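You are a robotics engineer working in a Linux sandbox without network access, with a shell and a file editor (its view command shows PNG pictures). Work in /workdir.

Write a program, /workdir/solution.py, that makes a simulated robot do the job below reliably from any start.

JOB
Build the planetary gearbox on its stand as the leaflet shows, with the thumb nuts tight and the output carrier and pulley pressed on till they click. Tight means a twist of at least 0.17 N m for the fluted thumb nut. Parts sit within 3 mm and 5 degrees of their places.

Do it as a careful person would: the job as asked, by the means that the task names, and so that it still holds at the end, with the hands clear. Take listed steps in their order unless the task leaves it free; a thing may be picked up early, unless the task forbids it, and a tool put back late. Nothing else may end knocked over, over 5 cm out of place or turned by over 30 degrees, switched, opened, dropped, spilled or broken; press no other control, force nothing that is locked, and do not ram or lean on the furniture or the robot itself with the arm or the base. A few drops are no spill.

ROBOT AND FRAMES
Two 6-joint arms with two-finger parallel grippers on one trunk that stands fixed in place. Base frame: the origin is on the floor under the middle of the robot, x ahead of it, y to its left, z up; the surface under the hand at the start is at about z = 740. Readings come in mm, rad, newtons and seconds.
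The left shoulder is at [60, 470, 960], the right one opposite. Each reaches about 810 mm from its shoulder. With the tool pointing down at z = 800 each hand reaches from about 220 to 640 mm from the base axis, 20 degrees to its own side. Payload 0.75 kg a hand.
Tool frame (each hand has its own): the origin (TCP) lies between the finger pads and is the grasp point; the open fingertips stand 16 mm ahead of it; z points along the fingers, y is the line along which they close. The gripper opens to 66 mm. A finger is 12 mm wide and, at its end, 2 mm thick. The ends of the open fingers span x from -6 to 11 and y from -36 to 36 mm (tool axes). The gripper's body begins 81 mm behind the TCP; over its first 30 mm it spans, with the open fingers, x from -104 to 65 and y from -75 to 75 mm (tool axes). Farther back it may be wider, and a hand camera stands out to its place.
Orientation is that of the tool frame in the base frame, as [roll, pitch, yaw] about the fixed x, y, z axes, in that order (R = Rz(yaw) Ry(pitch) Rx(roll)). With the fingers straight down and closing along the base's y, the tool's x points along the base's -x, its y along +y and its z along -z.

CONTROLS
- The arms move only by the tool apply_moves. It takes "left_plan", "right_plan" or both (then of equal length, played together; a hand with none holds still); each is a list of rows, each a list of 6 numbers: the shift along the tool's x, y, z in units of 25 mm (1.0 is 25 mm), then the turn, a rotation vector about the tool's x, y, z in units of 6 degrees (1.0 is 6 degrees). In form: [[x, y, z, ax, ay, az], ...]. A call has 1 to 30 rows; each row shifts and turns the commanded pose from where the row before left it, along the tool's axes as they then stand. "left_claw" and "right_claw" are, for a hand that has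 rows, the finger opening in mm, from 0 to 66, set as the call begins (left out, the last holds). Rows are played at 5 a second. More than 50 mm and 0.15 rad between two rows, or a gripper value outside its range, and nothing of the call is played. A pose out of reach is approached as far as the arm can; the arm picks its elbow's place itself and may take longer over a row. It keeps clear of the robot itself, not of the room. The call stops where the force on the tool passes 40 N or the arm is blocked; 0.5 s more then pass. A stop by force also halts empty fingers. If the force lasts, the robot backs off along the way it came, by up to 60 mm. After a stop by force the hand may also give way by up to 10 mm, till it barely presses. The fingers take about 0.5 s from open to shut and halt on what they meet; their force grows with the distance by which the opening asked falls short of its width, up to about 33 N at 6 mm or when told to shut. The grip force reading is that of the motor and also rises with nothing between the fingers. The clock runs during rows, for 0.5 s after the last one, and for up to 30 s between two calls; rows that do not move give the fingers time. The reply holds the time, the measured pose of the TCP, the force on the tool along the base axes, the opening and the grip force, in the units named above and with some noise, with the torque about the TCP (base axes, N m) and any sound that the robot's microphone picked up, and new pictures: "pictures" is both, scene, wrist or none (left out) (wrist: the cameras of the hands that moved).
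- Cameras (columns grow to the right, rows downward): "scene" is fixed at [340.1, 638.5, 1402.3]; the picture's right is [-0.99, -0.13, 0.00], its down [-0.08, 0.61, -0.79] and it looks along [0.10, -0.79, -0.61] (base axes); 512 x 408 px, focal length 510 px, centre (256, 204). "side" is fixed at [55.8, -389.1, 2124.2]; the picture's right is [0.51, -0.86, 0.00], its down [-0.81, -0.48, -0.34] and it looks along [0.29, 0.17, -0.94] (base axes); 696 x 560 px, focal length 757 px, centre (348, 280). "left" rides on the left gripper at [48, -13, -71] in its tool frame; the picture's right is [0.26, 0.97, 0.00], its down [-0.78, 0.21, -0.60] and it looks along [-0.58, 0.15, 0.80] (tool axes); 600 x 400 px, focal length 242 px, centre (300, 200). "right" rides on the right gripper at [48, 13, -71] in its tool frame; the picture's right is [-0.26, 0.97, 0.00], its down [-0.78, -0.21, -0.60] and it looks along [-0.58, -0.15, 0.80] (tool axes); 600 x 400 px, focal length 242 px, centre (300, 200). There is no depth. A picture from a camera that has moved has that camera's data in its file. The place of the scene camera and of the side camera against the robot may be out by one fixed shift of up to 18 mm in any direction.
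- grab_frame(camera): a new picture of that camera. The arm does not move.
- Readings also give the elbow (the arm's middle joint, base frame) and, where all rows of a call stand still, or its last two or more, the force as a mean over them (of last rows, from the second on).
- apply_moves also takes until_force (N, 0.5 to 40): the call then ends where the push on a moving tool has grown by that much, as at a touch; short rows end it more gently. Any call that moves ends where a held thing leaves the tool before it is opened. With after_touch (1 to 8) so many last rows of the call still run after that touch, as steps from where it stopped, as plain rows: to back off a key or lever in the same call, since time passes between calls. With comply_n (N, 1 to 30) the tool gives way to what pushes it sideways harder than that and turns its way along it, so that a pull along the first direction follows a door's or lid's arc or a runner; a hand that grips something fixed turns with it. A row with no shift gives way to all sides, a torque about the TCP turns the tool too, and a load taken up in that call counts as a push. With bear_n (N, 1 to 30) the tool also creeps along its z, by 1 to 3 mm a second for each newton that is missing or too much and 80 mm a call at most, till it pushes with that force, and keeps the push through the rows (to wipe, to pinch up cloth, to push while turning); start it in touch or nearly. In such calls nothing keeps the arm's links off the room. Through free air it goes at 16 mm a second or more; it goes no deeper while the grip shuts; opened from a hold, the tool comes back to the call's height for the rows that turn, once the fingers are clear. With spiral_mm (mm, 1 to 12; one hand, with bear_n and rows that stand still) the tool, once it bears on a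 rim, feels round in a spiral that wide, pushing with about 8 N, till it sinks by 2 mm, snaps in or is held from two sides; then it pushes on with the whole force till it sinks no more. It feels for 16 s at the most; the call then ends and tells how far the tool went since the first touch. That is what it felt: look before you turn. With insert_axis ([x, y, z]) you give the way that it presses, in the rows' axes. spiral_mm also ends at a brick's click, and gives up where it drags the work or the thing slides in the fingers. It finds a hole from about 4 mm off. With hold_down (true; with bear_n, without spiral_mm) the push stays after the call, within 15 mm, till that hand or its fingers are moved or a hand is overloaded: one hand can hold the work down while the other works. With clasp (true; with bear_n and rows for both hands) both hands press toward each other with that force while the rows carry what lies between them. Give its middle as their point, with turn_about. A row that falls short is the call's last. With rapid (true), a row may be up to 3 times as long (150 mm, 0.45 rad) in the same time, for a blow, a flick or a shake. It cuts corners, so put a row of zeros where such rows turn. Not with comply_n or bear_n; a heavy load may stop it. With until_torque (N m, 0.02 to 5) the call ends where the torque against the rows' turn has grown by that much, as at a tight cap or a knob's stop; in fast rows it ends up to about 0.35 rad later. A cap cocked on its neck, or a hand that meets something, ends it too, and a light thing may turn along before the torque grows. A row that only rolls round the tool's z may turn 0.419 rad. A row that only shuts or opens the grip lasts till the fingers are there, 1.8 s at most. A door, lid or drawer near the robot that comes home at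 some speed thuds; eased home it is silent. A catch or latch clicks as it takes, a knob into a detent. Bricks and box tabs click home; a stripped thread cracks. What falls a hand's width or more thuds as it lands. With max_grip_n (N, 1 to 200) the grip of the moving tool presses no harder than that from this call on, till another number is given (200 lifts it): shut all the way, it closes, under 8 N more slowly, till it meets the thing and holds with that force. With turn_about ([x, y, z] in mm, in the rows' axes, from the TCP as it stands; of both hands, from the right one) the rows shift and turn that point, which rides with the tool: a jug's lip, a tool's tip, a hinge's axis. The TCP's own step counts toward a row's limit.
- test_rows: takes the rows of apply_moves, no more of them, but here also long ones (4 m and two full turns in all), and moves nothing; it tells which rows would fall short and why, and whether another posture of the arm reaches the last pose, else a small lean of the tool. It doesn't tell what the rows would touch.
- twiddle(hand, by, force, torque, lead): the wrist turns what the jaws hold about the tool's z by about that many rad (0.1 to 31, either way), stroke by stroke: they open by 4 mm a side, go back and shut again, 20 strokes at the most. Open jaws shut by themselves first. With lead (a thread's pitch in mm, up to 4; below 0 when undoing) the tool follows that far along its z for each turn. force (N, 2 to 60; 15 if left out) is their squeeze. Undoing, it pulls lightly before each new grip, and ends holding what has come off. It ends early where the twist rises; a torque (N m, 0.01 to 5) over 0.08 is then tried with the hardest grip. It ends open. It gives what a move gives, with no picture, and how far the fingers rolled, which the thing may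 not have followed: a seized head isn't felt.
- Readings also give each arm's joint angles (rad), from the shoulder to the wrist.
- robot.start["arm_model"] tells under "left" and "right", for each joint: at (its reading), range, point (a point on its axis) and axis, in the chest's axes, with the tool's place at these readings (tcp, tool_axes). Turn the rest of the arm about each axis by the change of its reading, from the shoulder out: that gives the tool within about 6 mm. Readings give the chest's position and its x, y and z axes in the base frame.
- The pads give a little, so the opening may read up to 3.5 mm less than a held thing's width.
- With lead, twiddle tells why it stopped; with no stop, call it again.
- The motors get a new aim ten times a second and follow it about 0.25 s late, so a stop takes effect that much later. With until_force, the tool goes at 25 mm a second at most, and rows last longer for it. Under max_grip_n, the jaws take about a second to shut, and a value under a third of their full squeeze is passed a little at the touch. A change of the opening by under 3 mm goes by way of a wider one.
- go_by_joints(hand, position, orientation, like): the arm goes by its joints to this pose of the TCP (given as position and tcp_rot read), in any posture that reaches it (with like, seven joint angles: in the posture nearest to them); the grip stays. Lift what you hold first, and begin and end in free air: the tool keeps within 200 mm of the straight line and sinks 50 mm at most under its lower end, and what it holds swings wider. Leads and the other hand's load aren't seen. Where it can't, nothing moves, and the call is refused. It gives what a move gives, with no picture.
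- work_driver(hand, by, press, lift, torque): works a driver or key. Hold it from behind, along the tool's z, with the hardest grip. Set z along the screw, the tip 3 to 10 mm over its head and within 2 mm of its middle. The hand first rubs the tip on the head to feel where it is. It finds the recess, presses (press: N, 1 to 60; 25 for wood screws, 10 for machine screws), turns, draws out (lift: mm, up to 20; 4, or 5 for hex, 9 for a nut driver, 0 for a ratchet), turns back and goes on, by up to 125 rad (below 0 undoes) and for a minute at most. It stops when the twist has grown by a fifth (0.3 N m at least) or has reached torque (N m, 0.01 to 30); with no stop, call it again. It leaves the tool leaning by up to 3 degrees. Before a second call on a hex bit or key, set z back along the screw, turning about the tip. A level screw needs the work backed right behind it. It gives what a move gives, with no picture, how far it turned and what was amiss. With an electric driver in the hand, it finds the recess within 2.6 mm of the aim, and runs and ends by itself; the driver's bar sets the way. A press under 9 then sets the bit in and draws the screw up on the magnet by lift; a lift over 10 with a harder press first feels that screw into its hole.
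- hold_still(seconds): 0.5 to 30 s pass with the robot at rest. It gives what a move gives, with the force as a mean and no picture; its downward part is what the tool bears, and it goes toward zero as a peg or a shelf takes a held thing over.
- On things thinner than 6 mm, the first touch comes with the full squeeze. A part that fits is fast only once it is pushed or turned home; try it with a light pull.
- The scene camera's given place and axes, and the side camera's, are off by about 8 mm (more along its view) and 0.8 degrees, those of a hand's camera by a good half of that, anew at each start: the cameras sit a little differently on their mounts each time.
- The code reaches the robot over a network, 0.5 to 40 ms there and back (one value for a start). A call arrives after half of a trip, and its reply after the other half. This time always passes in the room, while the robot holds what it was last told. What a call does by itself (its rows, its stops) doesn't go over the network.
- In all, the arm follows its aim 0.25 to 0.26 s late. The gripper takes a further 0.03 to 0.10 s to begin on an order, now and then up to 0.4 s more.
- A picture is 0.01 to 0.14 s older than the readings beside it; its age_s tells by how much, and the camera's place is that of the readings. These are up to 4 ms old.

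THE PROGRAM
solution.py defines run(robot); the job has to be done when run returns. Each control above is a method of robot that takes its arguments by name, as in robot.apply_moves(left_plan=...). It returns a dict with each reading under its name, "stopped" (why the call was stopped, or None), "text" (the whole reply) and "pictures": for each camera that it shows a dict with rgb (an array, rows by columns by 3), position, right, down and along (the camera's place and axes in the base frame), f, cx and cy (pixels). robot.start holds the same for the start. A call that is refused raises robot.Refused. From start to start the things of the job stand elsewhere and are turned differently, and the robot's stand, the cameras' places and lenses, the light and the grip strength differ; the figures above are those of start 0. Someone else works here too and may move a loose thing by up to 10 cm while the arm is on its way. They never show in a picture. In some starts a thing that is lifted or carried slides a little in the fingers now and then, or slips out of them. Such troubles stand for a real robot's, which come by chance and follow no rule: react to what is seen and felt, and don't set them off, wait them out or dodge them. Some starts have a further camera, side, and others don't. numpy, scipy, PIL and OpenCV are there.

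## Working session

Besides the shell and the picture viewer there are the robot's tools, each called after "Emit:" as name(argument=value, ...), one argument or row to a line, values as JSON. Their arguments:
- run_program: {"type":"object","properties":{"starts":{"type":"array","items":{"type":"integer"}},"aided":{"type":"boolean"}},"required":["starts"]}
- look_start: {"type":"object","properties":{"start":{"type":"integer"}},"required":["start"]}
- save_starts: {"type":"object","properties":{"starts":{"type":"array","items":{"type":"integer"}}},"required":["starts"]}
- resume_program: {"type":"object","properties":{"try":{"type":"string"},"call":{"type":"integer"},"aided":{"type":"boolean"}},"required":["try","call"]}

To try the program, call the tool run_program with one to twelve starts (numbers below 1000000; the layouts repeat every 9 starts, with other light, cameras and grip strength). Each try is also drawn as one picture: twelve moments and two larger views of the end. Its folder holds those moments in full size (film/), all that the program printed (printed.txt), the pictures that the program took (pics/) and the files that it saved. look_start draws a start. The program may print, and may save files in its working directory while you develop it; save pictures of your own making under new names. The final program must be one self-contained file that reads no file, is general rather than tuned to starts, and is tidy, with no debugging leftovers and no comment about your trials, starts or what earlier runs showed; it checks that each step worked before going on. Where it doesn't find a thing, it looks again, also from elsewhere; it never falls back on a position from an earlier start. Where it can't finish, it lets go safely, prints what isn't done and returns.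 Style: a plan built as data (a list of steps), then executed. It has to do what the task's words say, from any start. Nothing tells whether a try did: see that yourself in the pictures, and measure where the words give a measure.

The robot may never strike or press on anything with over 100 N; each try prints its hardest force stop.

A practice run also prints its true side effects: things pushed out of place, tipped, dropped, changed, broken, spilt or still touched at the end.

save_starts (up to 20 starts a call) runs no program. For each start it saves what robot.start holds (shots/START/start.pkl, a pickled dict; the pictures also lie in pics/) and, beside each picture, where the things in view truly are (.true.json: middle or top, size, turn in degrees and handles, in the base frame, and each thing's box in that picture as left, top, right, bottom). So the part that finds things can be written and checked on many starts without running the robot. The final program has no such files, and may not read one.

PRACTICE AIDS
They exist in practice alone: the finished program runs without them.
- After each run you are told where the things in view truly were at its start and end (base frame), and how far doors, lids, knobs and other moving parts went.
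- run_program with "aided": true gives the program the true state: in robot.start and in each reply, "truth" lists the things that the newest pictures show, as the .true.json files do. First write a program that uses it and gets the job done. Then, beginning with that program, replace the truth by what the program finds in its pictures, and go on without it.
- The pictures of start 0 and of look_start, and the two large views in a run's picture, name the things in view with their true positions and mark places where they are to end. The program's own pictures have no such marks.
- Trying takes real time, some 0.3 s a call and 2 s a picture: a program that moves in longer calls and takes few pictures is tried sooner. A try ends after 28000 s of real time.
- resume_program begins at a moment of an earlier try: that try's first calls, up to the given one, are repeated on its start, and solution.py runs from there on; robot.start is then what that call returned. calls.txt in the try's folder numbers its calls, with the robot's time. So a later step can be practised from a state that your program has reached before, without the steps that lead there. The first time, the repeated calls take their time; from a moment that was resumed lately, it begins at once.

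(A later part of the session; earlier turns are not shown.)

```bash
cd /workdir && cat src/10_geometry.py src/25_parts.py src/50_arm.py
```

```text
from collections import namedtuple

import cv2
import numpy as np
from scipy.spatial import ConvexHull
from scipy.spatial.transform import Rotation

UP = np.array([0.0, 0.0, 1.0])


# ---------------------------------------------------------------- frames

def rot_y(a):
    c, s = np.cos(a), np.sin(a)
    return np.array([[c, 0, s], [0, 1, 0], [-s, 0, c]])


def rot_z(a):
    c, s = np.cos(a), np.sin(a)
    return np.array([[c, -s, 0], [s, c, 0], [0, 0, 1]])


def frame(place=(0, 0, 0), axes=None):
    """A rigid pose as a 4 x 4 matrix."""
    T = np.eye(4)
    T[:3, 3] = place
    if axes is not None:
        T[:3, :3] = axes
    return T


def upright(x, y, z, yaw=0.0):
    return frame((x, y, z), rot_z(yaw))


def inv(T):
    return frame(-T[:3, :3].T @ T[:3, 3], T[:3, :3].T)


def carry(T, points):
    return np.asarray(points, float) @ T[:3, :3].T + T[:3, 3]


def from_twist(v):
    """The pose of a shift (mm) and a rotation vector (rad)."""
    return frame(v[:3], cv2.Rodrigues(np.array(v[3:], float))[0])


def to_twist(T):
    return np.r_[T[:3, 3], Rotation.from_matrix(T[:3, :3]).as_rotvec()]


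def adjoint(T):
    """Takes a small twist from the frame T into the frame that T is given in."""
    R = T[:3, :3]
    return np.block([[R, np.cross(T[:3, 3], R.T).T], [np.zeros((3, 3)), R]])


def shifted(T, by):
    return frame(T[:3, 3] + by, T[:3, :3])


def yaw_of(T):
    return np.arctan2(T[1, 0] - T[0, 1], T[0, 0] + T[1, 1])


def tilt_of(T):
    return np.arccos(np.clip(T[2, 2], -1, 1))


def levelled(T):
    return upright(*T[:3, 3], yaw_of(T))


def wrap(angle, period=2 * np.pi):
    return (angle + period / 2) % period - period / 2


def norm(v):
    return np.linalg.norm(v, axis=-1)


def variances(*spreads):
    return np.diag(np.square(spreads))


rad, deg = np.radians, np.degrees


# ---------------------------------------------------------------- the parts, each standing on z = 0 about its own axis

TABLE = 740.0
STUD_CIRCLE, PIN_CIRCLE = 50.0, 24.0

# pinch, width: the height of the fingertips on the part, and its width there.
# seat, entry: the height over the table of the part's underside when it is home, and where it first meets its guide.
# let_go: how far over its seat the part is left to slide home, where the fingers can't follow.
Fitting = namedtuple("Fitting", "pinch width seat entry let_go")
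FITTING = {"motor": Fitting(46.0, 4.8, 6.0, 15.7, 0), "ring": Fitting(16.5, 9.4, 44.0, 101.0, 0),
           "carrier": Fitting(20.0, 6.8, 49.1, 67.5, 0), "sun": Fitting(14.5, 14.6, 54.3, 67.5, 2.5),
           "planet": Fitting(14.5, 14.6, 54.3, 79.5, 4.5), "output": Fitting(32.0, 9.9, 73.2, 79.5, 0),
           "bridge": Fitting(30.0, 35.6, 65.4, 102.0, 0), "nut": Fitting(7.5, 23.0, 92.2, 101.0, 6.2),
           "bearing": Fitting(4.8, 25.5, 95.3, 123.0, 3.5), "collar": Fitting(4.0, 16.8, 103.2, 123.0, 0),
           "pulley": Fitting(6.0, 28.0, 110.5, 123.0, 0)}


def make_shapes():
    lugs = lambda r: around(3, disc(r, STUD_CIRCLE))
    arms = around(3, plate((STUD_CIRCLE + 8) / 2, 8, 7.99, (STUD_CIRCLE + 8) / 2))
    pins = lambda r: around(4, disc(r, PIN_CIRCLE))
    square = turned(plate(24.6, 24.6, 7.9), np.pi / 4)
    chamfered = lambda across: both(plate(21.12, 21.12), turned(plate(across, across), np.pi / 4))
    teeth = toothed(12, (9.47, 11.3, 12.0, 13.0, 13.65), (1.48, 1.37, 1.27, 0.85, 0.4))
    inner_teeth = turned(toothed(36, (34.85, 38.57), (2.58, 0.76)), rad(5))
    housing = join(disc(44.2), arms)
    flutes = lambda x, y: np.hypot(x, y) - 11.33 - 0.6 * (1 - 2 * abs(np.sin(4 * np.arctan2(y, x))) ** 1.3)
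    screws = lambda x, y: np.hypot(abs(x) - 56.3, abs(y) - 52.6) - 2.3
    tube = lambda outer, bore: cut(disc(outer), disc(bore))
    gear = lambda bore: Shape([(0, 9.8, cut(teeth, disc(bore))), (9.8, 18.6, tube(7.32, bore))],
                              size=15, turns=12, spacing=0.6)
    return {
        "stand": Shape([(0, 5.8, plate(66, 62, 10.7)), (5.8, 15.7, cut(plate(25.4, 25.4), plate(21.45, 21.45))),
                        (5.8, 43.9, lugs(7.3)), (43.9, 101, lugs(2.55))], [(5.8, screws)],
                       size=70, turns=1, spacing=1.6),
        "motor": Shape([(0, 8.9, chamfered(26.9)), (8.9, 29.6, chamfered(25.1)),
                        (29.6, 37.8, cut(chamfered(26.9), turned(around(4, disc(1.2, 21.9)), np.pi / 4))),
                        (37.8, 39.6, disc(10.9)), (39.6, 61.3, disc(2.4))], [(29.6, chamfered(26.9))],
                       size=24, turns=4),
        "ring": Shape([(0, 4.8, cut(housing, disc(11.6), lugs(3.3))), (4.8, 20.9, cut(housing, inner_teeth, lugs(3.3)))],
                      size=60, turns=3, spacing=1.2),
        "carrier": Shape([(0, 4.9, cut(square, disc(2.55))), (4.9, 30.4, pins(3.4))], size=33, turns=4),
        "sun": gear(2.57),
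        "planet": gear(3.53),
        "output": Shape([(0, 6.9, cut(square, pins(3.6))), (6.9, 49.6, disc(4.93))], size=33, turns=4),
        "bridge": Shape([(0, 19.8, cut(lugs(7.8), lugs(3.3))),
                         (19.8, 25.8, cut(join(arms, disc(17.8)), lugs(3.3), disc(6.2))),
                         (25.8, 29.9, tube(17.8, 6.2)), (29.9, 35.3, tube(17.8, 13.0))], size=60, turns=3, spacing=1.2),
        "nut": Shape([(0, 3.6, tube(7.4, 3.2)), (3.6, 14.7, cut(flutes, disc(3.2)))], [(14.7, disc(4.46))],
                     size=14, turns=8, spacing=0.6),
        "bearing": Shape([(0, 7.85, tube(12.75, 5.6))], [(7.85, disc(10.9)), (7.85, disc(7.5))], size=14, spacing=0.7),
        "collar": Shape([(0, 7.3, tube(8.4, 5.25))], size=10, spacing=0.6),
        "pulley": Shape([(0, 5.2, tube(8.5, 5.1)), (5.2, 6.5, tube(14, 5.1)), (6.5, 14.7, tube(11.5, 5.1)),
                         (14.7, 15.8, tube(14, 5.1))], size=15, spacing=0.7),
    }


# ---------------------------------------------------------------- an arm

UPPER_ARM, ELBOW_OFFSET, FOREARM, HAND = np.hypot(300, 60), np.arctan2(60, 300), 300.0, 199.7
LOWEST = np.array([-3.0, -1.75, ELBOW_OFFSET + 0.26, -2.95, -1.75, -2.95])
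HIGHEST = np.array([3.0, 1.19, 3.0, 2.95, 2.1, 2.95])
STRAIGHT_WRIST = 0.2
SAG = np.array([0, -0.016, -0.002, 0, 0, 0])              # aim less joint angle, in the middle of the play
PLAY = np.array([0.0015, 0.014, 0.005, 0.002, 0.002, 0.002])
CRUISE = TABLE + 165                                      # the fingertips' height over everything on the table


def chain(q):
    """The tool pose as seen from the shoulder, and the axis and a point of each joint."""
    turret = rot_z(q[0])
    forearm = turret @ rot_y(q[1] + q[2])
    wrist = forearm @ rot_z(q[3])
    tool = wrist @ rot_y(q[4]) @ rot_z(q[5])
    elbow = UPPER_ARM * (turret @ rot_y(q[1] + ELBOW_OFFSET))[:, 2]
    centre = elbow + FOREARM * forearm[:, 2]
    axes = np.array([UP, turret[:, 1], turret[:, 1], forearm[:, 2], wrist[:, 1], tool[:, 2]])
    return frame(centre + HAND * tool[:, 2], tool), axes, np.array([0 * UP, 0 * UP, elbow, centre, centre, centre])


def joints_for(T):
    """The inverse of chain, with the elbow up and the forearm always rolled to the same side."""
    centre = T[:3, 3] - HAND * T[:3, 2]
    span = norm(centre)
    bend = np.arccos(np.clip((span ** 2 - UPPER_ARM ** 2 - FOREARM ** 2) / (2 * UPPER_ARM * FOREARM), -1, 1))
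    q0, q2 = np.arctan2(centre[1], centre[0]), bend + ELBOW_OFFSET
    q1 = np.arccos(centre[2] / span) - np.arctan2(FOREARM * np.sin(bend), UPPER_ARM + FOREARM * np.cos(bend)) - ELBOW_OFFSET
    M = (rot_z(q0) @ rot_y(q1 + q2)).T @ T[:3, :3]
    way = 1 if M[1, 2] > 0 else -1
    return np.array([q0, q1, q2, np.arctan2(way * M[1, 2], way * M[0, 2]), way * np.arccos(np.clip(M[2, 2], -1, 1)),
                     np.arctan2(way * M[2, 1], -way * M[2, 0])])


def jacobian(q, point=np.zeros(3)):
    """How a point of the tool shifts and turns (base axes) with each joint."""
    T, axes, places = chain(q)
    return np.r_[np.cross(axes, carry(T, point) - places).T, axes.T]


def to_spare(q):
    """How far each joint is from its limits, and the wrist from being straight."""
    spare = np.minimum(q - LOWEST, HIGHEST - q)
    spare[4] = min(spare[4], abs(q[4]) - STRAIGHT_WRIST)
    return spare


class Arm:
    """One arm: its readings, what it was last told, and how it truly differs from its readings."""
    # The spread of self.errors: joint offsets, droop of four joints, the shoulder's place, the camera's mount.
    SPREAD = np.r_[[0.04] * 6, [0.02] * 4, 2, 2, 4, [0.4] * 3, [0.003] * 3]

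    def __init__(self, robot, side):
        self.robot, self.side = robot, side
        self.signs = np.array([-1, 1, 1, -1, 1, -1]) if side == "left" else np.ones(6)
        self.shoulder = np.array(robot.start["chest position"]) + [60, 470 if side == "left" else -470, 0]
        self.errors, self.mount, self.play = np.zeros(len(self.SPREAD)), None, np.zeros(6)
        self.usual_share = 0.66         # of a part's edges, this hand's camera makes out so many
        self.sounds = []
        self.read(robot.start)
        self.aim = self.q

    # ---- geometry

    def nominal(self, q):
        return shifted(chain(q)[0], self.shoulder)

    def bent(self, q, errors):
        """By how much the links stand off from the joint readings."""
        T, axes, places = chain(q)
        levers = np.cross(axes[1:5], carry(T, [0, 0, -100]) - places[1:5])[:, 2] / 1000
        return errors[:6] + np.r_[0, errors[6:10] * levers, 0]

    def tool(self, q=None, errors=None):
        q, errors = self.q if q is None else q, self.errors if errors is None else errors
        return shifted(self.nominal(q + self.bent(q, errors)), errors[10:13])

    def eye(self, errors=None):
        return self.mount @ from_twist((self.errors if errors is None else errors)[13:])

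    def solve(self, T):
        q = joints_for(shifted(T, -self.shoulder - self.errors[10:13]))
        return q - self.bent(q, self.errors)

    def bearing(self, point):
        return np.arctan2(point[1] - self.shoulder[1], point[0] - self.shoulder[0])

    # ---- talking to the robot

    def read(self, reply):
        get = lambda name: np.array(reply[f"{self.side}_{name}"], float)
        q = get("joint angles")[[0, 1, 3, 4, 5, 6]] * self.signs
        T, told = self.nominal(q), Rotation.from_euler("xyz", get("tcp_rot"))
        miss = np.r_[get("position") - T[:3, 3], (told * Rotation.from_matrix(T[:3, :3].T)).as_rotvec(), np.zeros(6)]
        weights = 1 / np.r_[[0.07] * 3, [0.0005] * 9]
        self.q = q + np.linalg.lstsq(np.r_[jacobian(q), np.eye(6)] * weights[:, None], miss * weights, rcond=None)[0]
        self.force = get("mean force" if f"{self.side}_mean force" in reply else "contact_force")
        self.torque, self.gap, self.reply = get("torque"), float(get("finger_gap")), reply
        if reply.get("heard"):
            self.sounds.append(str(reply["heard"]))

    def push(self):
        """How hard the tool bears down, going by the shoulder's torque, in which friction shows least."""
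        J = jacobian(self.q)[:, 1]
        return J @ np.r_[self.force, 1000 * self.torque] / J[2]

    def twist(self, point):
        """The torque that the tool bears about the upright through a point."""
        return self.torque[2] + np.cross(self.tool()[:3, 3] - point, self.force)[2] / 1000

    def heard(self, *words):
        return any(word in sound for word in words for sound in self.sounds)

    def note_aim(self, aim):
        self.play = np.clip(self.play + (aim - self.aim) / PLAY, -1, 1)
        self.aim = aim

    def send(self, aims, claw=None, **options):
        """Plays these joint aims as rows, after the fingers have moved. Returns whether all of them were played."""
        rows, last = [self.aim] * (claw is not None), self.aim
        for aim in np.clip(aims, LOWEST - 0.13, HIGHEST + 0.1):
            stride = to_twist(inv(self.nominal(last)) @ self.nominal(aim))
            count = int(max(norm(stride[:3]) / 40, norm(stride[3:]) / 0.12, abs(aim - last).max() / 0.2)) + 1
            rows += list(np.linspace(last, aim, count + 1)[1:])
            last = aim
        if claw is not None:
            options[self.side + "_claw"] = float(np.clip(claw, 0, OPEN))
        for part in np.array_split(rows, (len(rows) + 29) // 30):
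            poses = [self.nominal(q) for q in (self.aim, *part)]
            plan = [(to_twist(inv(a) @ b) / np.repeat([25, rad(6)], 3)).tolist() for a, b in zip(poses, poses[1:])]
            self.read(self.robot.apply_moves(**{self.side + "_plan": plan}, **options))
            for aim in part:
                self.note_aim(aim)
            if self.reply.get("heard"): say("HEARD", self.reply.get("heard"))  # dev
            if self.reply["stopped"] or "short" in self.reply["text"]:
                say("STOP", self.side, self.reply["stopped"], [l for l in self.reply["text"].split("\n") if "short" in l], F(self.q, 2))  # dev
                self.note_aim(self.q)
                return False
        return True

    def rest(self, rows=2, **options):
        return self.send([self.aim] * rows, **options)

    def relax(self):
        """Stops pushing against whatever the tool touches."""
        self.send([self.q + SAG] * 2)
        self.play = np.zeros(6)

    # ---- motion

    def follow(self, goals, sag=None, **options):
        """Goes through these joint angles, allowing for play, and for the sag that there is now unless one is given."""
        sag = self.aim - self.q - PLAY * self.play if sag is None else sag
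        aims, play = [], self.play
        for q, step in zip(goals, np.diff([self.q, *goals], axis=0)):
            play = np.clip(play + step / 0.002, -1, 1)
            aims.append(q + sag + PLAY * play)
        return self.send(aims, **options)

    def line(self, goal, step=25.0, **options):
        start = self.tool()
        turn, shift = to_twist(inv(start) @ goal)[3:], goal[:3, 3] - start[:3, 3]
        count = int(max(norm(shift) / step, norm(turn) / 0.1)) + 1
        return self.follow([self.solve(shifted(start @ from_twist(np.r_[0, 0, 0, turn * t]), shift * t))
                            for t in np.linspace(0, 1, count + 1)[1:]], **options)

    def travel(self, goal, **options):
        """Goes by the joints from one pose at cruising height to another, without dipping between them."""
        end = self.solve(goal)
        path = np.linspace(self.q, end, int(max(abs(end - self.q) / [0.06, 0.06, 0.1, 0.15, 0.1, 0.15])) + 2)[1:]
        if end[4] * self.q[4] < 0:
            ends = np.clip(np.array([self.q[4], end[4]]), -0.25, 0.25)
            done = np.interp(path[:, 4] * np.sign(end[4]), np.array([self.q[4], *ends, end[4]]) * np.sign(end[4]), [0, 0.5, 0.5, 1])
            done[-1] = 1
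            path[:, 3::2] = self.q[3::2] + done[:, None] * (end - self.q)[3::2]
        for q in path[:-1]:
            skin = carry(self.tool(q), np.vstack([both_fingers(FINGER_SKIN, self.gap), BODY_SKIN]))
            lowest = skin[skin[:, 2].argmin()]
            q[1] -= max(0, CRUISE - 5 - lowest[2]) / norm(lowest[:2] - self.shoulder[:2])
        return self.follow(path, SAG, **options)

    def nudge(self, shift, turn=np.zeros(3), point=TIP, **options):
        """One small move of a point of the tool, which leaves the sticky shoulder alone where that will do."""
        weights = 1 / np.array([0.15, 0.15, 0.6, 0.007, 0.007, 0.007])
        J, want = jacobian(self.q, point) * weights[:, None], np.r_[shift, turn] * weights

        def best(free):
            A = J * free
            dq = np.linalg.solve(A.T @ A + np.eye(6) / 0.05 ** 2, A.T @ want)
            return dq, norm(A @ dq - want)

        dq, _ = best(np.ones(6))
        if dq[1] * self.play[1] < 0.8 * abs(dq[1]):
            spared, miss = best(np.array([1, 0, 1, 1, 1, 1]))
            dq = spared if miss < 1.5 else dq
        way = np.sign(dq) * (abs(dq) > 0.0003)
        return self.send([self.aim + dq + 0.75 * PLAY * (way - self.play * abs(way))] * 2, **options)

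    def miss(self, goal, point=TIP):
        """The shift of the point and the turn that would bring the tool to the goal."""
        T = self.tool()
        return carry(goal, point) - carry(T, point), Rotation.from_matrix(goal[:3, :3] @ T[:3, :3].T).as_rotvec()

    def settle(self, goal, across=0.5, upward=1.0, point=TIP, tries=8):
        """Nudges the tool till it is this near to the goal."""
        for _ in range(tries):
            shift, turn = self.miss(goal, point)
            if norm(shift[:2]) < across and abs(shift[2]) < upward and norm(turn) < 0.02:
                return True
            self.nudge(0.85 * shift, 0.85 * turn, point)
        return False
```

```bash
cd /workdir && cat src/20_shapes.py src/30_vision.py src/40_gripper.py
```

```text
# ---------------------------------------------------------------- shapes
# An outline is a function of x, y that is negative inside; a part is a stack of extruded outlines.

def disc(r, x0=0.0, y0=0.0):
    return lambda x, y: np.hypot(x - x0, y - y0) - r


def plate(half_x, half_y, corner=0.0, x0=0.0):
    def outline(x, y):
        a, b = abs(x - x0) - half_x + corner, abs(y) - half_y + corner
        return np.hypot(np.maximum(a, 0), np.maximum(b, 0)) + np.minimum(np.maximum(a, b), 0) - corner
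    return outline


def turned(outline, angle):
    c, s = np.cos(angle), np.sin(angle)
    return lambda x, y: outline(c * x + s * y, c * y - s * x)


def join(*outlines):
    return lambda x, y: np.min([o(x, y) for o in outlines], 0)


def both(*outlines):
    return lambda x, y: np.max([o(x, y) for o in outlines], 0)


def cut(outline, *holes):
    return lambda x, y: np.maximum(outline(x, y), -join(*holes)(x, y))


def around(count, outline):
    """So many copies of an outline that lies about the x axis."""
    def copies(x, y):
        a, r = wrap(np.arctan2(y, x), 2 * np.pi / count), np.hypot(x, y)
        return outline(r * np.cos(a), r * np.sin(a))
    return copies


def toothed(count, radii, half_widths):
    """A gear with a tooth on the x axis, from the tooth's half width at some radii."""
    def tooth(x, y):
        return np.maximum(abs(y) - np.interp(x, radii, half_widths), x - radii[-1])
    return join(disc(radii[0]), around(count, tooth))


class Shape:
    """A solid with the edges that a camera can see on it."""
    CELL = 0.2

    def __init__(self, layers, marks=(), size=30.0, turns=0, spacing=1.0):
        self.layers, self.turns, self.spacing, self.size = layers, turns, spacing, size
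        self.period = 2 * np.pi / turns if turns else 0.0
        self.top = max(z1 for _, z1, _ in layers)
        axis = np.arange(-size, size + self.CELL, self.CELL)
        x, y = np.meshgrid(axis, axis, indexing="ij")
        heights = np.arange(-1, self.top + 1, self.CELL / 2) + self.CELL / 4
        self.plan, self.storeys = np.zeros(x.shape, np.uint16), np.zeros(len(heights), np.uint16)
        self.walls, rims, relief = [], [], np.zeros(x.shape)
        for k, (z0, z1, outline) in enumerate(layers):
            inside = outline(x, y) < 0
            self.plan[inside] |= 1 << k
            relief[inside] = np.maximum(relief[inside], z1)
            self.storeys[(heights > z0) & (heights < z1)] |= 1 << k
            for points, normals in self.loops(outline, inside):
                self.walls.append((z0, z1, points, normals))
                rims += [self.rim(points, normals, z, True) for z in (z0, z1)]
        for z, outline in marks:
            rims += [self.rim(p, n, z, False) for p, n in self.loops(outline, outline(x, y) < 0)]
        self.rims = np.vstack(rims)
        self.relief = np.stack([x, y, relief], -1)[::3, ::3][relief[::3, ::3] > 0]
        sides = [np.c_[p, np.full(len(p), z)] for z0, z1, p, _ in self.walls for z in np.arange(z0, z1, 1.0)]
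        self.cloud = np.vstack([self.relief, *sides])
        self.radius = max(norm(points).max() for _, _, points, _ in self.walls)

    def loops(self, outline, inside):
        """The outline's closed curves as points with outward normals."""
        for contour in cv2.findContours(inside.astype(np.uint8), cv2.RETR_LIST, cv2.CHAIN_APPROX_NONE)[0]:
            step = max(1, min(int(self.spacing / self.CELL), len(contour) // 20))
            p = contour[::step, 0, ::-1] * self.CELL - self.size
            for _ in range(3):
                g = np.stack([outline(*(p + d).T) - outline(*(p - d).T) for d in 0.02 * np.eye(2)], 1) / 0.04
                p = p - g * (outline(*p.T) / np.maximum(norm(g) ** 2, 0.3))[:, None]
            yield p, g / np.maximum(norm(g), 1e-6)[:, None]

    def rim(self, points, normals, z, creases_only):
        """Rows of point, tangent and the direction into free air, along a level edge."""
        P, N = np.c_[points, np.full(len(points), z)], np.c_[normals, np.zeros(len(points))]
        sides = np.stack([a * N + b * UP for a in (-1, 1) for b in (-1, 1)])
        free = ~self.solid(P + 0.3 * sides)
        out = (sides * free[..., None]).sum(0)
        keep = (free.sum(0) % 2 == 1) if creases_only else norm(out) > 0
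        return np.c_[P, np.cross(UP, N), out / np.maximum(norm(out), 1e-6)[:, None]][keep]

    def solid(self, p):
        i = np.clip(((p[..., :2] + self.size) / self.CELL + 0.5).astype(np.int32), 0, len(self.plan) - 1)
        k = np.clip(((p[..., 2] + 1) * (2 / self.CELL)).astype(np.int32), 0, len(self.storeys) - 1)
        return (self.plan[i[..., 0], i[..., 1]] & self.storeys[k]) > 0

    def edges(self, eye):
        """The level edges, and the upright ones that bound the walls as seen from the eye."""
        rows = [self.rims]
        for z0, z1, p, n in self.walls:
            facing = ((eye[:2] - p) * n).sum(1)
            heights = np.arange(z0 + 0.6, z1 - 0.3, self.spacing)
            for i in np.flatnonzero(facing * np.roll(facing, 1) < 0):
                j = i - 1
                w = facing[j] / (facing[j] - facing[i])
                at, out = p[j] + w * (p[i] - p[j]), n[j] + w * (n[i] - n[j])
                if n[i] @ n[j] < 0.85:
                    ends = np.array([n[i], n[j]])
                    if abs(np.linalg.det(ends)) > 0.3:
                        at = np.linalg.solve(ends, [n[i] @ p[i], n[j] @ p[j]])
                edge = np.tile(np.r_[at, 0, UP, out / max(norm(out), 1e-6), 0], (len(heights), 1))
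                edge[:, 2] = heights
                rows.append(edge)
        return np.vstack(rows)

    def hides(self, points, eye):
        """Which of the points (in this shape's frame) the solid hides from the eye."""
        ray = eye - points
        length = norm(ray)
        ray = ray / length[:, None] + 1e-9
        r = self.radius + 0.5
        a, b = (np.array([-r, -r, 0]) - points) / ray, (np.array([r, r, self.top]) - points) / ray
        enter, leave = np.maximum(np.minimum(a, b).max(1), 0), np.minimum(np.maximum(a, b).min(1), length)
        hidden, near = np.zeros(len(points), bool), np.flatnonzero(leave > enter)
        if len(near):
            steps = np.linspace(0, 1, int(min((leave - enter)[near].max() / 0.8, 90)) + 3, dtype=np.float32) ** 1.3
            t = (enter[near, None] + (leave - enter)[near, None] * steps).astype(np.float32)
            along = points[near, None].astype(np.float32) + ray[near, None].astype(np.float32) * t[..., None]
            hidden[near] = self.solid(along).any(1)
        return hidden


# ---------------------------------------------------------------- fitting shapes to pictures

class View:
    """One picture from a hand's camera. Its pose (camera to world) is our latest belief."""

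    def __init__(self, arm):
        picture = arm.reply["pictures"][arm.side]
        self.arm, self.q, self.gap = arm, arm.q, arm.gap
        self.rgb, self.f = picture["rgb"], picture["f"]
        self.centre = np.array([picture["cx"], picture["cy"]]) - 0.5
        axes = np.array([picture["right"], picture["down"], picture["along"]], float).T
        self.pose = frame(picture["position"], Rotation.from_matrix(axes).as_matrix())
        level = max(np.percentile(self.rgb[::4, ::4].max(2), 75), 40)
        self.tone = cv2.GaussianBlur(np.sqrt((self.rgb.astype(np.float32) + 6) / np.float32(level)), (0, 0), 0.6)
        self._strength = None

    def clear(self, points):
        """Which points (world) are in the picture and not behind a finger."""
        local = carry(inv(self.pose), points)
        keep, eye = self.inside(self.pixels(local)) & (local[:, 2] > 15), self.arm.eye()
        keep[keep] = ~fingers_hide(carry(eye, local[keep]), eye[:3, 3], self.gap)
        return keep

    def pixels(self, in_camera):
        return self.f * in_camera[..., :2] / np.maximum(in_camera[..., 2:], 1.0) + self.centre

    def project(self, points):
        return self.pixels(carry(inv(self.pose), points))

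    def on_level(self, uv, z):
        """Where the rays through these pixels meet the height z."""
        uv = np.asarray(uv, float)
        ray = np.concatenate([(uv - self.centre) / self.f, np.ones(uv.shape[:-1] + (1,))], -1) @ self.pose[:3, :3].T
        return self.pose[:3, 3] + ray * ((z - self.pose[2, 3]) / np.minimum(ray[..., 2:], -1e-3))

    def inside(self, uv, margin=3):
        return ((uv > margin) & (uv < np.array(self.rgb.shape[1::-1]) - 1 - margin)).all(-1)

    def sample(self, image, uv):
        return cv2.remap(image, uv.astype(np.float32), None, cv2.INTER_LINEAR, borderMode=cv2.BORDER_REPLICATE)

    def strength(self):
        """How much of an edge there is at each pixel, for each of eight directions of its normal."""
        if self._strength is None:
            gx, gy = (cv2.Sobel(self.tone, cv2.CV_32F, *d) / 8 for d in ((1, 0), (0, 1)))
            xx, yy, xy = (gx * gx).sum(2), (gy * gy).sum(2), (gx * gy).sum(2)
            size, angle = np.sqrt(xx + yy), np.arctan2(2 * xy, xx - yy) / 2
            size = size * size / (size * size + 0.03 ** 2)
            maps = [size * np.cos(angle - np.float32(k * np.pi / 8)) ** 8 for k in range(8)]
            self._strength = np.stack([cv2.GaussianBlur(m, (0, 0), 1.2) - cv2.blur(m, (15, 15)) for m in maps])
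        return self._strength


def visible_edges(view, shape, T, others=(), limit=700):
    """Points and tangents (world) of the edges in sight on a shape at T. others: the (shape, pose) in the way."""
    eye = view.pose[:3, 3]
    e = shape.edges(carry(inv(T), eye))
    e = e[::int(len(e) / (2.5 * limit)) + 1]
    rows = np.c_[carry(T, e[:, :3]), e[:, 3:6] @ T[:3, :3].T, e[:, 6:] @ T[:3, :3].T]
    rows = rows[view.clear(rows[:, :3])]
    for solid, pose in [(shape, T), *others]:
        back = inv(pose)
        rows = rows[~solid.hides(carry(back, rows[:, :3] + 0.4 * rows[:, 6:]), carry(back, eye))]
    return rows[:, :3], rows[:, 3:6]


def image_normals(view, local, tangents):
    along = tangents[:, :2] - local[:, :2] * tangents[:, 2:] / local[:, 2:]
    length = norm(along)
    return np.c_[-along[:, 1], along[:, 0]] / np.maximum(length, 1e-6)[:, None], length


def direction_of(normals):
    return np.round(np.arctan2(normals[:, 1], normals[:, 0]) / (np.pi / 8)).astype(int) % 8


def best_shift(view, points, tangents, reach):
    """The shift in pixels that lays these edges best onto the picture's, and how well."""
    if len(points) < 12:
        return np.zeros(2), -1.0
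    step = len(points) // 260 + 1
    back = inv(view.pose)
    local = carry(back, points[::step])
    normals, _ = image_normals(view, local, tangents[::step] @ back[:3, :3].T)
    kind = direction_of(normals)
    maps = view.strength()
    total = np.zeros((2 * reach + 1, 2 * reach + 1), np.float32)
    height, width = maps.shape[1:]
    for k, (u, v) in zip(kind, np.round(view.pixels(local)).astype(int)):
        u0, u1, v0, v1 = max(u - reach, 0), min(u + reach + 1, width), max(v - reach, 0), min(v + reach + 1, height)
        if u1 > u0 and v1 > v0:
            total[v0 - v + reach:v1 - v + reach, u0 - u + reach:u1 - u + reach] += maps[k, v0:v1, u0:u1]
    v, u = np.unravel_index(total.argmax(), total.shape)
    return np.array([u - reach, v - reach], float), float(total.max() / len(kind))


class EdgeSearch:
    """The picture's edges that lie across model edges, within some pixels of them."""

    def __init__(self, view, local, tangents, reach):
        self.view, self.origin = view, view.pixels(local)
        self.normals, length = image_normals(view, local, tangents)
        self.weight = np.minimum(length, 1.0)
        offsets = np.arange(-reach - 1, reach + 1.01, 0.5)
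        line = self.origin[:, None] + self.normals[:, None] * offsets[:, None]
        side = self.normals[:, None, ::-1] * [1, -1]
        profile = sum(view.sample(view.tone, line + s * side) for s in (-1, 0, 1)) / 3
        slope = norm(profile[:, 2:] - profile[:, :-2])
        before, here, after = slope[:, :-2], slope[:, 1:-1], slope[:, 2:]
        self.offsets = offsets[2:-2] + 0.25 * np.clip((before - after) / np.minimum(before - 2 * here + after, -1e-6), -1, 1)
        self.strength = ((here > before) & (here >= after)) * here ** 2 / (here ** 2 + 0.035 ** 2)

    def pull(self, local, blur):
        """For each point: the pixels to its edge, the trust in it, and pixels per mm of its motion."""
        now = ((self.view.pixels(local) - self.origin) * self.normals).sum(1)
        gap = self.offsets - now[:, None]
        w = self.strength * np.exp(-0.5 * (gap / blur) ** 2)
        total = w.sum(1)
        slope = np.c_[self.normals, -(self.normals * local[:, :2]).sum(1) / local[:, 2]] * self.view.f / local[:, 2:]
        return (w * gap).sum(1) / (total + 1e-9), self.weight * total / (total + 0.25), slope


class Fit:
    """Lays edges onto the picture's by a small rigid motion, given in the pivot's frame with a prior covariance.
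    Holds that motion, its information matrix, and the count and share of edge points that met an edge."""

    def __init__(self, view, points, tangents, pivot, prior, start=np.zeros(6), blurs=(2.5, 1.8, 1.2, 0.9, 0.7)):
        back, self.pivot = inv(pivot), pivot
        points, tangents = carry(back, points), tangents @ back[:3, :3].T
        motion, to_camera, stiffness = from_twist(start), inv(view.pose) @ pivot, np.linalg.inv(prior)
        for round_, blur in enumerate(blurs):
            if round_ % 2 == 0:
                T = to_camera @ motion
                search = EdgeSearch(view, carry(T, points), tangents @ T[:3, :3].T, int(2.5 * blur + 1.5))
            for _ in range(3):
                moved = carry(motion, points)
                gap, trust, slope = search.pull(carry(to_camera, moved), blur)
                slope = slope @ to_camera[:3, :3]
                J = np.c_[slope, np.cross(moved - motion[:3, 3], slope)]
                w = trust * 0.5 / blur ** 2
                self.information = J.T @ (J * w[:, None])
                step = np.linalg.solve(self.information + stiffness, J.T @ (w * gap) - stiffness @ to_twist(motion))
                motion = frame(motion[:3, 3] + step[:3], from_twist(step)[:3, :3] @ motion[:3, :3])
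        self.twist, self.pose = to_twist(motion), pivot @ motion
        self.count = float((trust * (abs(gap) < 0.8)).sum())
        self.share = self.count / search.weight.sum()
        self.surprise = float(np.sqrt(self.twist @ stiffness @ self.twist))


def match(view, shape, T, prior, others=(), guesses=(np.zeros(6),), farthest=45):
    """The best Fit of a shape expected at T, from some first guesses of its motion. None where it is out of sight."""
    middle = np.array([0, 0, shape.top / 2])
    image = lambda twist: view.project(carry(T @ from_twist(twist), middle))
    G = np.stack([image(d) - image(-d) for d in 0.001 * np.eye(6)], 1) / 0.002
    spread = G @ prior @ G.T + np.eye(2)
    reach = int(max(3 * np.sqrt(np.linalg.eigvalsh(spread)[1]), 3))
    gain, starts = prior @ G.T @ np.linalg.inv(spread), []
    for guess in guesses:
        shift, score = best_shift(view, *visible_edges(view, shape, T @ from_twist(guess), others, 260), min(reach, farthest))
        starts.append((score, guess + gain @ shift))
    fits = []
    for _, start in sorted(starts, key=lambda s: -s[0])[:2]:
        for blurs in ((3.5, 2.5, 1.8, 1.2),) * (reach > 8) + ((1.8, 1.2, 0.9, 0.7),):
            back = T @ inv(T @ from_twist(start))
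            points, tangents = visible_edges(view, shape, T @ from_twist(start), others)
            if len(points) < 25:
                break
            fit = Fit(view, carry(back, points), tangents @ back[:3, :3].T, T, prior, start, blurs)
            start = fit.twist
        else:
            fits.append(fit)
    return max(fits, key=lambda fit: fit.share, default=None)


# ---------------------------------------------------------------- the gripper, in its tool frame

TIP = np.array([0.5, 0.0, 16.4])       # the wedge-shaped fingers pinch with their end edges
OPEN = 66.0
FINGER_EDGES = np.array([[8.47, 0.04, 16.6, -0.74, -0.17, 16.33], [-3.04, 0.17, 13.55, -25.31, 6.34, -47.68],
                         [0.83, 2.03, -2.04, -18.25, 7.22, -55.25], [1.81, 2.04, -3.16, 9.89, 6.29, -44.03],
                         [7.73, 3.55, 14.73, 18.7, 26.34, -38.87]]).reshape(-1, 2, 3)
# Each block is two level rectangles: x from, x to, y from, y to, z.
FINGER_BLOCKS = [((-2, 8.5, 0, 2.6, 16.4), (-22, 19, 5.6, 26, -38)), ((-22, 27, 5.6, 27, -38), (-30, 27, 8, 27, -81))]
BODY_BLOCKS = [((-25, 25, -75, 75, -81), (-25, 25, -75, 75, -111)), ((25, 65, -28, 28, -66), (25, 65, -28, 28, -95)),
               ((-104, -62, -24, 24, -101), (-116, -25, -24, 24, -127)), ((-35, 35, -35, 35, -111), (-35, 35, -35, 35, -230))]


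def block_skin(block, spacing):
    """Points all over a block's surface."""
    front, back = np.array(block, float)
    spans = np.maximum(front[[1, 3]] - front[[0, 2]], back[[1, 3]] - back[[0, 2]])
    counts = [int(s / spacing) + 2 for s in (*spans, front[4] - back[4])]
    a, b, c = np.meshgrid(*(np.linspace(0, 1, n) for n in counts), indexing="ij")
    skin = (a % 1 == 0) | (b % 1 == 0) | (c % 1 == 0)
    a, b, box = a[skin], b[skin], front + c[skin][:, None] * (back - front)
    return np.c_[box[:, 0] + a * (box[:, 1] - box[:, 0]), box[:, 2] + b * (box[:, 3] - box[:, 2]), box[:, 4]]


FINGER_SKIN = np.vstack([block_skin(FINGER_BLOCKS[0], 3.0), block_skin(FINGER_BLOCKS[1], 6.0)])
BODY_SKIN = np.vstack([block_skin(block, 8.0) for block in BODY_BLOCKS])
FINGER_FACES = [np.unique(ConvexHull(block_skin(block, 1000)).equations.round(4), axis=0) for block in FINGER_BLOCKS]


def both_fingers(points, gap):
    one = points + [0, gap / 2, 0]
    return np.vstack([one, one * [1, -1, 1]])


def fingers_hide(points, eye, gap, margin=0.8):
    """Which points the fingers hide from the eye, all in the tool frame."""
    hidden = np.zeros(len(points), bool)
    for side in (1, -1):
        p, e = (np.asarray(v) * [1, side, 1] - [0, gap / 2, 0] for v in (points, eye))
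        for faces in FINGER_FACES:
            closing = (p - e) @ faces[:, :3].T
            t = (margin - faces[:, 3] - faces[:, :3] @ e) / (closing + 1e-9)
            hidden |= np.where(closing < 0, t, 0).max(1) < np.minimum(np.where(closing < 0, 1, t).min(1), 1)
    return hidden


def finger_edges(gap):
    counts = (8, 40, 30, 20, 36)
    points = np.vstack([a + (b - a) * np.linspace(0.08, 0.9, n)[:, None] for (a, b), n in zip(FINGER_EDGES, counts)])
    along = FINGER_EDGES[:, 1] - FINGER_EDGES[:, 0]
    return both_fingers(points, gap), both_fingers(np.repeat(along / norm(along)[:, None], counts, 0), 0)


def find_mount(view):
    """The camera's true pose in the tool frame, from where it sees the fingers, and the share of edges found."""
    given = inv(view.arm.nominal(view.q)) @ view.pose
    points, tangents = finger_edges(view.gap)
    local = carry(inv(given), points[::2])
    normals, _ = image_normals(view, local, tangents[::2] @ given[:3, :3])
    maps = np.stack([cv2.GaussianBlur(m, (0, 0), 2.0) for m in view.strength()])
    shifts = np.mgrid[-12:12.1:1, -12:12.1:1, -21:21.1:1.5].reshape(3, -1).T
    uv = view.pixels(local - shifts[:, None])
    u, v = np.moveaxis(np.clip(np.round(uv).astype(int), 0, np.array(maps.shape[:0:-1]) - 1), -1, 0)
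    view.pose = given @ frame(shifts[(maps[direction_of(normals), v, u] * view.inside(uv)).mean(1).argmax()])
    seen = view.inside(view.project(points), 6)
    fit = Fit(view, points[seen], tangents[seen], view.pose, variances(4, 4, 6, 0.007, 0.007, 0.007))
    return view.pose @ inv(from_twist(fit.twist)), fit.share


def leaning(tip, heading, lean):
    """The tool pose with its TIP at this point, the fingers level with each other and pointing down and toward
    the heading. The camera is then uppermost and, at a lean of 36 degrees, looks straight down."""
    axes = rot_z(heading) @ rot_y(-lean) @ np.diag([1.0, -1.0, -1.0])
    return frame(np.asarray(tip, float) - axes @ TIP, axes)


def stance(T):
    """The tip, heading and lean of a tool pose."""
    heading = np.arctan2(T[0, 1], -T[1, 1])
    return carry(T, TIP), heading, np.arctan2(T[0, 2] * np.cos(heading) + T[1, 2] * np.sin(heading), -T[2, 2])
```

```bash
cd /workdir && cat src/60_map.py src/65_finding.py
```

```text
# ---------------------------------------------------------------- the map: one Kalman filter over both arms and all things

SHAPES = make_shapes()
PICTURE_NOISE = variances(0.3, 0.3, 0.3, 0.0015, 0.0015, 0.0015)
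FIT_NOISE = variances(0.08, 0.08, 0.15, 0.003, 0.003, 0.002)
NEW_FOUND = variances(60, 60, 0.05, 0.001, 0.001, 0.5)
GOOD_SHARE = 0.62                       # of a camera's usual share


class Thing:
    def __init__(self, kind, pose, slot):
        self.kind, self.shape, self.slot = kind, SHAPES[kind], slot
        self.pose = pose                # in the world, or in the tool frame of its holder
        self.holder, self.built_in = None, kind == "stand"

    @property
    def world(self):
        return self.pose if self.holder is None else self.holder.tool() @ self.pose

    @property
    def place(self):
        return self.world[:3, 3]


class Map:
    def __init__(self, arms):
        size = len(Arm.SPREAD)
        self.arms, self.things, self.jitter = arms, [], np.zeros(6)
        self.slots = {arm.side: slice(6 + k * size, 6 + (k + 1) * size) for k, arm in enumerate(arms)}
        self.cov = variances(*np.ones(6), *np.tile(Arm.SPREAD, len(arms)))

    def all(self, kind):
        return [thing for thing in self.things if thing.kind == kind]

    def add(self, kind, pose, cov):
        size = len(self.cov)
        self.cov = np.pad(self.cov, (0, 6))
        self.things.append(Thing(kind, pose, slice(size, size + 6)))
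        self.loosen(self.things[-1].slot, cov)
        return self.things[-1]

    def loosen(self, slot, cov):
        self.cov[slot], self.cov[:, slot] = 0, 0
        self.cov[slot, slot] = cov

    def put(self, thing, pose, cov, holder=None):
        thing.pose, thing.holder = pose, holder
        self.loosen(thing.slot, cov)

    def doubt_everything(self):
        """Keeps the estimates as first guesses only, so that pictures can be weighed anew."""
        for slot in self.slots.values():
            self.loosen(slot, variances(*Arm.SPREAD))
        for thing in self.things:
            self.loosen(thing.slot, NEW_FOUND)

    def shake(self, thing, cov):
        self.cov[thing.slot, thing.slot] += cov

    def camera(self, view, errors=None):
        return view.arm.tool(view.q, errors) @ from_twist(self.jitter) @ view.arm.eye(errors)

    def begin(self, view):
        """Turns to a new picture."""
        self.jitter = np.zeros(6)
        self.loosen(slice(0, 6), PICTURE_NOISE)
        view.pose, errors = self.camera(view), view.arm.errors
        view.slopes = np.zeros((6, self.slots[self.arms[-1].side].stop))
        view.slopes[:, :6] = adjoint(inv(view.arm.eye()))
        view.slopes[:, self.slots[view.arm.side]] = np.stack(
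            [to_twist(inv(view.pose) @ self.camera(view, errors + d)) for d in 1e-5 * np.eye(len(errors))], 1) / 1e-5

    def pose_in(self, view, thing):
        return view.pose @ inv(view.arm.eye()) @ thing.pose if thing.holder is view.arm else thing.world

    def in_the_way(self, view, T, shape, but=None):
        """The things that may hide some of a shape at T."""
        eye, found = view.pose[:3, 3], []
        ray = T[:3, 3] - eye
        for other in self.things:
            pose = self.pose_in(view, other)
            middle = carry(pose, [0, 0, other.shape.top / 2]) - eye
            nearest = ray * np.clip(middle @ ray / (ray @ ray), 0, 1)
            if other is not but and norm(middle - nearest) < shape.radius + other.shape.radius + other.shape.top / 2:
                found.append((other.shape, pose))
        return found

    def in_view(self, view, thing):
        local = carry(inv(view.pose) @ self.pose_in(view, thing), [0, 0, thing.shape.top / 2])
        return 20 < local[2] < 330 and view.inside(view.pixels(local), -0.5 * view.f * thing.shape.radius / local[2])

    def doubt(self, view, T):
        """How unsure the camera's pose is, as a covariance of motions in the frame T."""
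        H = adjoint(inv(T) @ view.pose) @ view.slopes
        return H @ self.cov[:H.shape[1], :H.shape[1]] @ H.T

    def has_shifted(self, view, thing, wide):
        """Whether the thing fits the picture better at some way from where it was. If so, it is put there."""
        self.begin(view)
        T, cov = self.pose_in(view, thing), self.cov[thing.slot, thing.slot] + FIT_NOISE
        others = self.in_the_way(view, T, thing.shape, thing)
        stayed = match(view, thing.shape, T, cov, others, farthest=3)
        if stayed is not None and stayed.share > 0.9 * view.arm.usual_share and stayed.surprise < 3:
            return False
        guesses = [np.zeros(6)] + [way * np.sqrt(np.diag(wide)) * np.eye(6)[k] for k in (3, 4, 5) for way in (-1.3, 1.3)]
        moved = match(view, thing.shape, T, wide, others, guesses)
        say("shifted?", stayed and F([stayed.share, stayed.surprise], 2), moved and F(moved.share, 2) + " " + F(moved.twist[:3]) + " " + F(deg(moved.twist[3:])))  # dev
        if moved is None or moved.share < max(GOOD_SHARE * view.arm.usual_share, stayed.share + 0.02 if stayed else 0):
            return False
        self.put(thing, thing.pose @ from_twist(moved.twist), wide / 9, thing.holder)
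        return True

    def sight(self, view, thing, near=False):
        """Looks for the thing where it is expected, and learns from it. Returns the Fit, with .good set."""
        T = self.pose_in(view, thing)
        H = np.zeros((6, len(self.cov)))
        H[:, :view.slopes.shape[1]] = -adjoint(inv(T) @ view.pose) @ view.slopes
        if thing.holder is view.arm:
            H[:, :self.slots[view.arm.side].stop - 6] = 0
        H[:, thing.slot] = np.eye(6)
        S = H @ self.cov @ H.T + FIT_NOISE
        turns = int(min(2 * np.sqrt(S[5, 5]), thing.shape.period / 2) / 0.13) * (not near)
        guesses = [np.r_[np.zeros(5), 0.13 * k] for k in range(-turns, turns + 1)]
        fit = match(view, thing.shape, T, S, self.in_the_way(view, T, thing.shape, thing), guesses, 4 if near else 45)
        if fit is None:
            return None
        fit.good = fit.share > GOOD_SHARE * view.arm.usual_share and fit.count > 20 and fit.surprise < 6
        if fit.good:
            view.arm.usual_share += 0.03 * (fit.share - view.arm.usual_share)
            gain = self.cov @ H.T @ np.linalg.inv(S)
            self.cov = self.cov - gain @ (S - np.linalg.inv(np.linalg.inv(S) + fit.information)) @ gain.T
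            self.cov = (self.cov + self.cov.T) / 2
            change = gain @ fit.twist
            self.jitter = self.jitter + change[:6]
            for arm in self.arms:
                arm.errors = arm.errors + change[self.slots[arm.side]]
            for other in self.things:
                other.pose = other.pose @ from_twist(change[other.slot])
            view.pose = self.camera(view)
        return fit


# ---------------------------------------------------------------- finding things by colour and outline

# Log ratios of red to green and of green to blue, less those of the table.
COLOURS = {"table": (0, 0), "grey": (-0.11, -0.27), "blue": (-0.42, -0.7), "green": (-0.5, 0.15),
           "orange": (0.38, 0.22), "red": (0.62, -0.14), "yellow": (0.05, 0.46)}
COLOUR_OF = {"ring": "blue", "bridge": "green", "planet": "orange", "collar": "red", "sun": "yellow"}
TELLTALES = {"nut": (("yellow", "orange"), 0.008), "collar": (("red",), 0.15)}      # colours, and their least share
COUNTS = {kind: {"planet": 4, "nut": 3}.get(kind, 1) for kind in SHAPES}


def colour_code(kind):
    return list(COLOURS).index(COLOUR_OF.get(kind, "grey"))


def disc_kernel(radius):
    return cv2.getStructuringElement(cv2.MORPH_ELLIPSE, (2 * radius + 1,) * 2)


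def filled(mask):
    """The mask with its cracks closed and its holes filled."""
    mask = cv2.morphologyEx(mask.astype(np.uint8), cv2.MORPH_CLOSE, disc_kernel(2))
    return cv2.drawContours(mask, cv2.findContours(mask, cv2.RETR_EXTERNAL, cv2.CHAIN_APPROX_SIMPLE)[0], -1, 1, cv2.FILLED)


class Ground:
    """A picture laid out on the table's plane, as a grid of colour codes: 0 for the table, -1 where unseen."""
    STEP, CELLS = 1.25, 480

    def __init__(self, view):
        self.eye = view.pose[:3, 3]
        self.corner = self.eye[:2] - self.STEP * self.CELLS / 2
        points = self.points(np.moveaxis(np.indices((self.CELLS,) * 2), 0, -1))
        coarse = points[1::3, 1::3]
        seen = view.clear(coarse.reshape(-1, 3)).reshape(coarse.shape[:2]) & (norm(coarse - self.eye) < 1.65 * (self.eye[2] - TABLE))
        seen = cv2.erode(np.kron(seen, np.ones((3, 3), np.uint8)), disc_kernel(3)) > 0
        logs = np.log(cv2.GaussianBlur(view.sample(view.rgb, view.project(points)).astype(np.float32), (0, 0), 0.8) + 4)
        tint, light = -np.diff(logs, axis=-1), logs.mean(-1)
        self.codes = np.full(seen.shape, -1)
        if seen.sum() < 500:
            return
        usual = np.median(tint[seen], axis=0)
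        plain = (seen & (norm(tint - usual) < 0.1)).astype(np.float32)
        weight = cv2.blur(plain, (61, 61))[..., None]
        tint -= (cv2.blur(tint * plain[..., None], (61, 61)) + 0.02 * usual) / (weight + 0.02)
        self.codes[seen] = norm(tint[seen][:, None] - np.array(list(COLOURS.values()))).argmin(1)
        self.codes[seen & (self.codes == 0) & (light < np.median(light[seen]) - 0.9)] = 1

    def points(self, cells):
        xy = self.corner + self.STEP * np.asarray(cells, float)
        return np.concatenate([xy, np.full(xy.shape[:-1] + (1,), TABLE)], -1)

    def cover(self, shape, T):
        """The cells that a shape at T hides."""
        p = carry(T, shape.cloud[::2])
        xy = self.eye[:2] + (p[:, :2] - self.eye[:2]) * ((self.eye[2] - TABLE) / np.maximum(self.eye[2] - p[:, 2:], 10))
        cells = np.round((xy - self.corner) / self.STEP).astype(int)
        mask = np.zeros(self.codes.shape, np.uint8)
        mask[tuple(cells[((cells >= 0) & (cells < self.CELLS)).all(1)].T)] = 1
        return filled(mask) > 0

    def gone(self, thing, covered):
        """Whether a thing that wasn't made out is really away: its place is bare, or in plain sight."""
        cover = self.cover(thing.shape, thing.world)
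        codes = self.codes[cover & ~covered]
        seen, steep = (codes >= 0).sum(), norm(thing.place[:2] - self.eye[:2]) < 0.6 * (self.eye[2] - TABLE)
        return seen > 0.9 * cover.sum() and steep or seen > 0.4 * cover.sum() and (codes == 0).sum() > 0.7 * seen

    def chart(self, clutter, known):
        """Enters what this picture shows of bare table (0) and of unknown things (1) in the terrain's grid."""
        marks = cv2.morphologyEx(((self.codes > 0) & ~known).astype(np.uint8), cv2.MORPH_OPEN, disc_kernel(3)) + np.uint8(1)
        marks[(self.codes < 0) | known] = 0
        offset = self.corner - Terrain.CORNER
        marks = cv2.warpAffine(marks, np.array([[self.STEP, 0, offset[1]], [0, self.STEP, offset[0]]]), clutter.shape[::-1],
                               flags=cv2.INTER_NEAREST)
        clutter[marks > 0] = marks[marks > 0] - 1

    def blobs(self, known):
        """The patches of one colour outside the known cells, largest first, each with its code."""
        found = []
        for family in (("grey",), ("blue",), ("green",), ("orange", "red"), ("yellow",)):
            codes = [list(COLOURS).index(name) for name in family]
            mask = cv2.morphologyEx(filled(np.isin(self.codes, codes) & ~known), cv2.MORPH_OPEN, disc_kernel(2))
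            count, labels, stats, _ = cv2.connectedComponentsWithStats(mask)
            found += [(stats[k, 4], codes, labels == k) for k in range(1, count) if 60 < stats[k, 4] < 22000]
        return [blob[1:] for blob in sorted(found, key=lambda blob: -blob[0])]

    def overlap(self, blob, cover):
        cover = cover & (self.codes >= 0)
        return (blob & cover).sum() / max((blob | cover).sum(), 1)

    def lay(self, shape, blob, stance_):
        """The shape's pose, in this stance and at each of some yaws, that centres its cover on the blob."""
        middle = self.points(np.argwhere(blob).mean(0))
        yaws = np.arange(0, shape.period - 0.01, min(rad(15), shape.period / 3)) if shape.period else [0.0]
        for yaw in yaws:
            T = upright(*middle, yaw) @ stance_
            for _ in range(2):
                cells = np.argwhere(self.cover(shape, T))
                if len(cells):
                    T = shifted(T, 0.9 * (middle - self.points(cells.mean(0))))
            yield self.overlap(blob, self.cover(shape, T)), T


def recognise(world, view, ground, blob, kinds):
    """The kind and pose of the part that fills a blob, or None."""
    best_score, best = 0, None
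    grown = [cv2.dilate(blob.astype(np.uint8), disc_kernel(r)) > 0 for r in (4, 10)]
    around_it = ground.codes[grown[1] & ~grown[0]]
    if (around_it == 0).sum() < 0.35 * (around_it >= 0).sum():
        return None
    for kind in kinds:
        shape, (names, least) = SHAPES[kind], TELLTALES.get(kind, ((), 0))
        if np.isin(ground.codes[blob], [list(COLOURS).index(name) for name in names]).mean() < least:
            continue
        if not 0.4 < blob.sum() * ground.STEP ** 2 / (0.36 * len(shape.relief)) < 4.5:
            continue
        for overlap, T in sorted(ground.lay(shape, blob, np.eye(4)), key=lambda laid: -laid[0])[:4]:
            if overlap < 0.45:
                break
            doubt = variances(3, 3, 0.05, 0.001, 0.001, 0.12) + world.doubt(view, T)
            fit = match(view, shape, T, doubt, world.in_the_way(view, T, shape), farthest=8)
            if fit is not None and fit.share > 0.78 * view.arm.usual_share and fit.count > 25:
                overlap = ground.overlap(blob, ground.cover(shape, fit.pose))
                if overlap > 0.55 and fit.share + 0.5 * overlap > best_score:
                    best_score, best = fit.share + 0.5 * overlap, (kind, upright(*fit.pose[:2, 3], TABLE, yaw_of(fit.pose)))
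    return best
```

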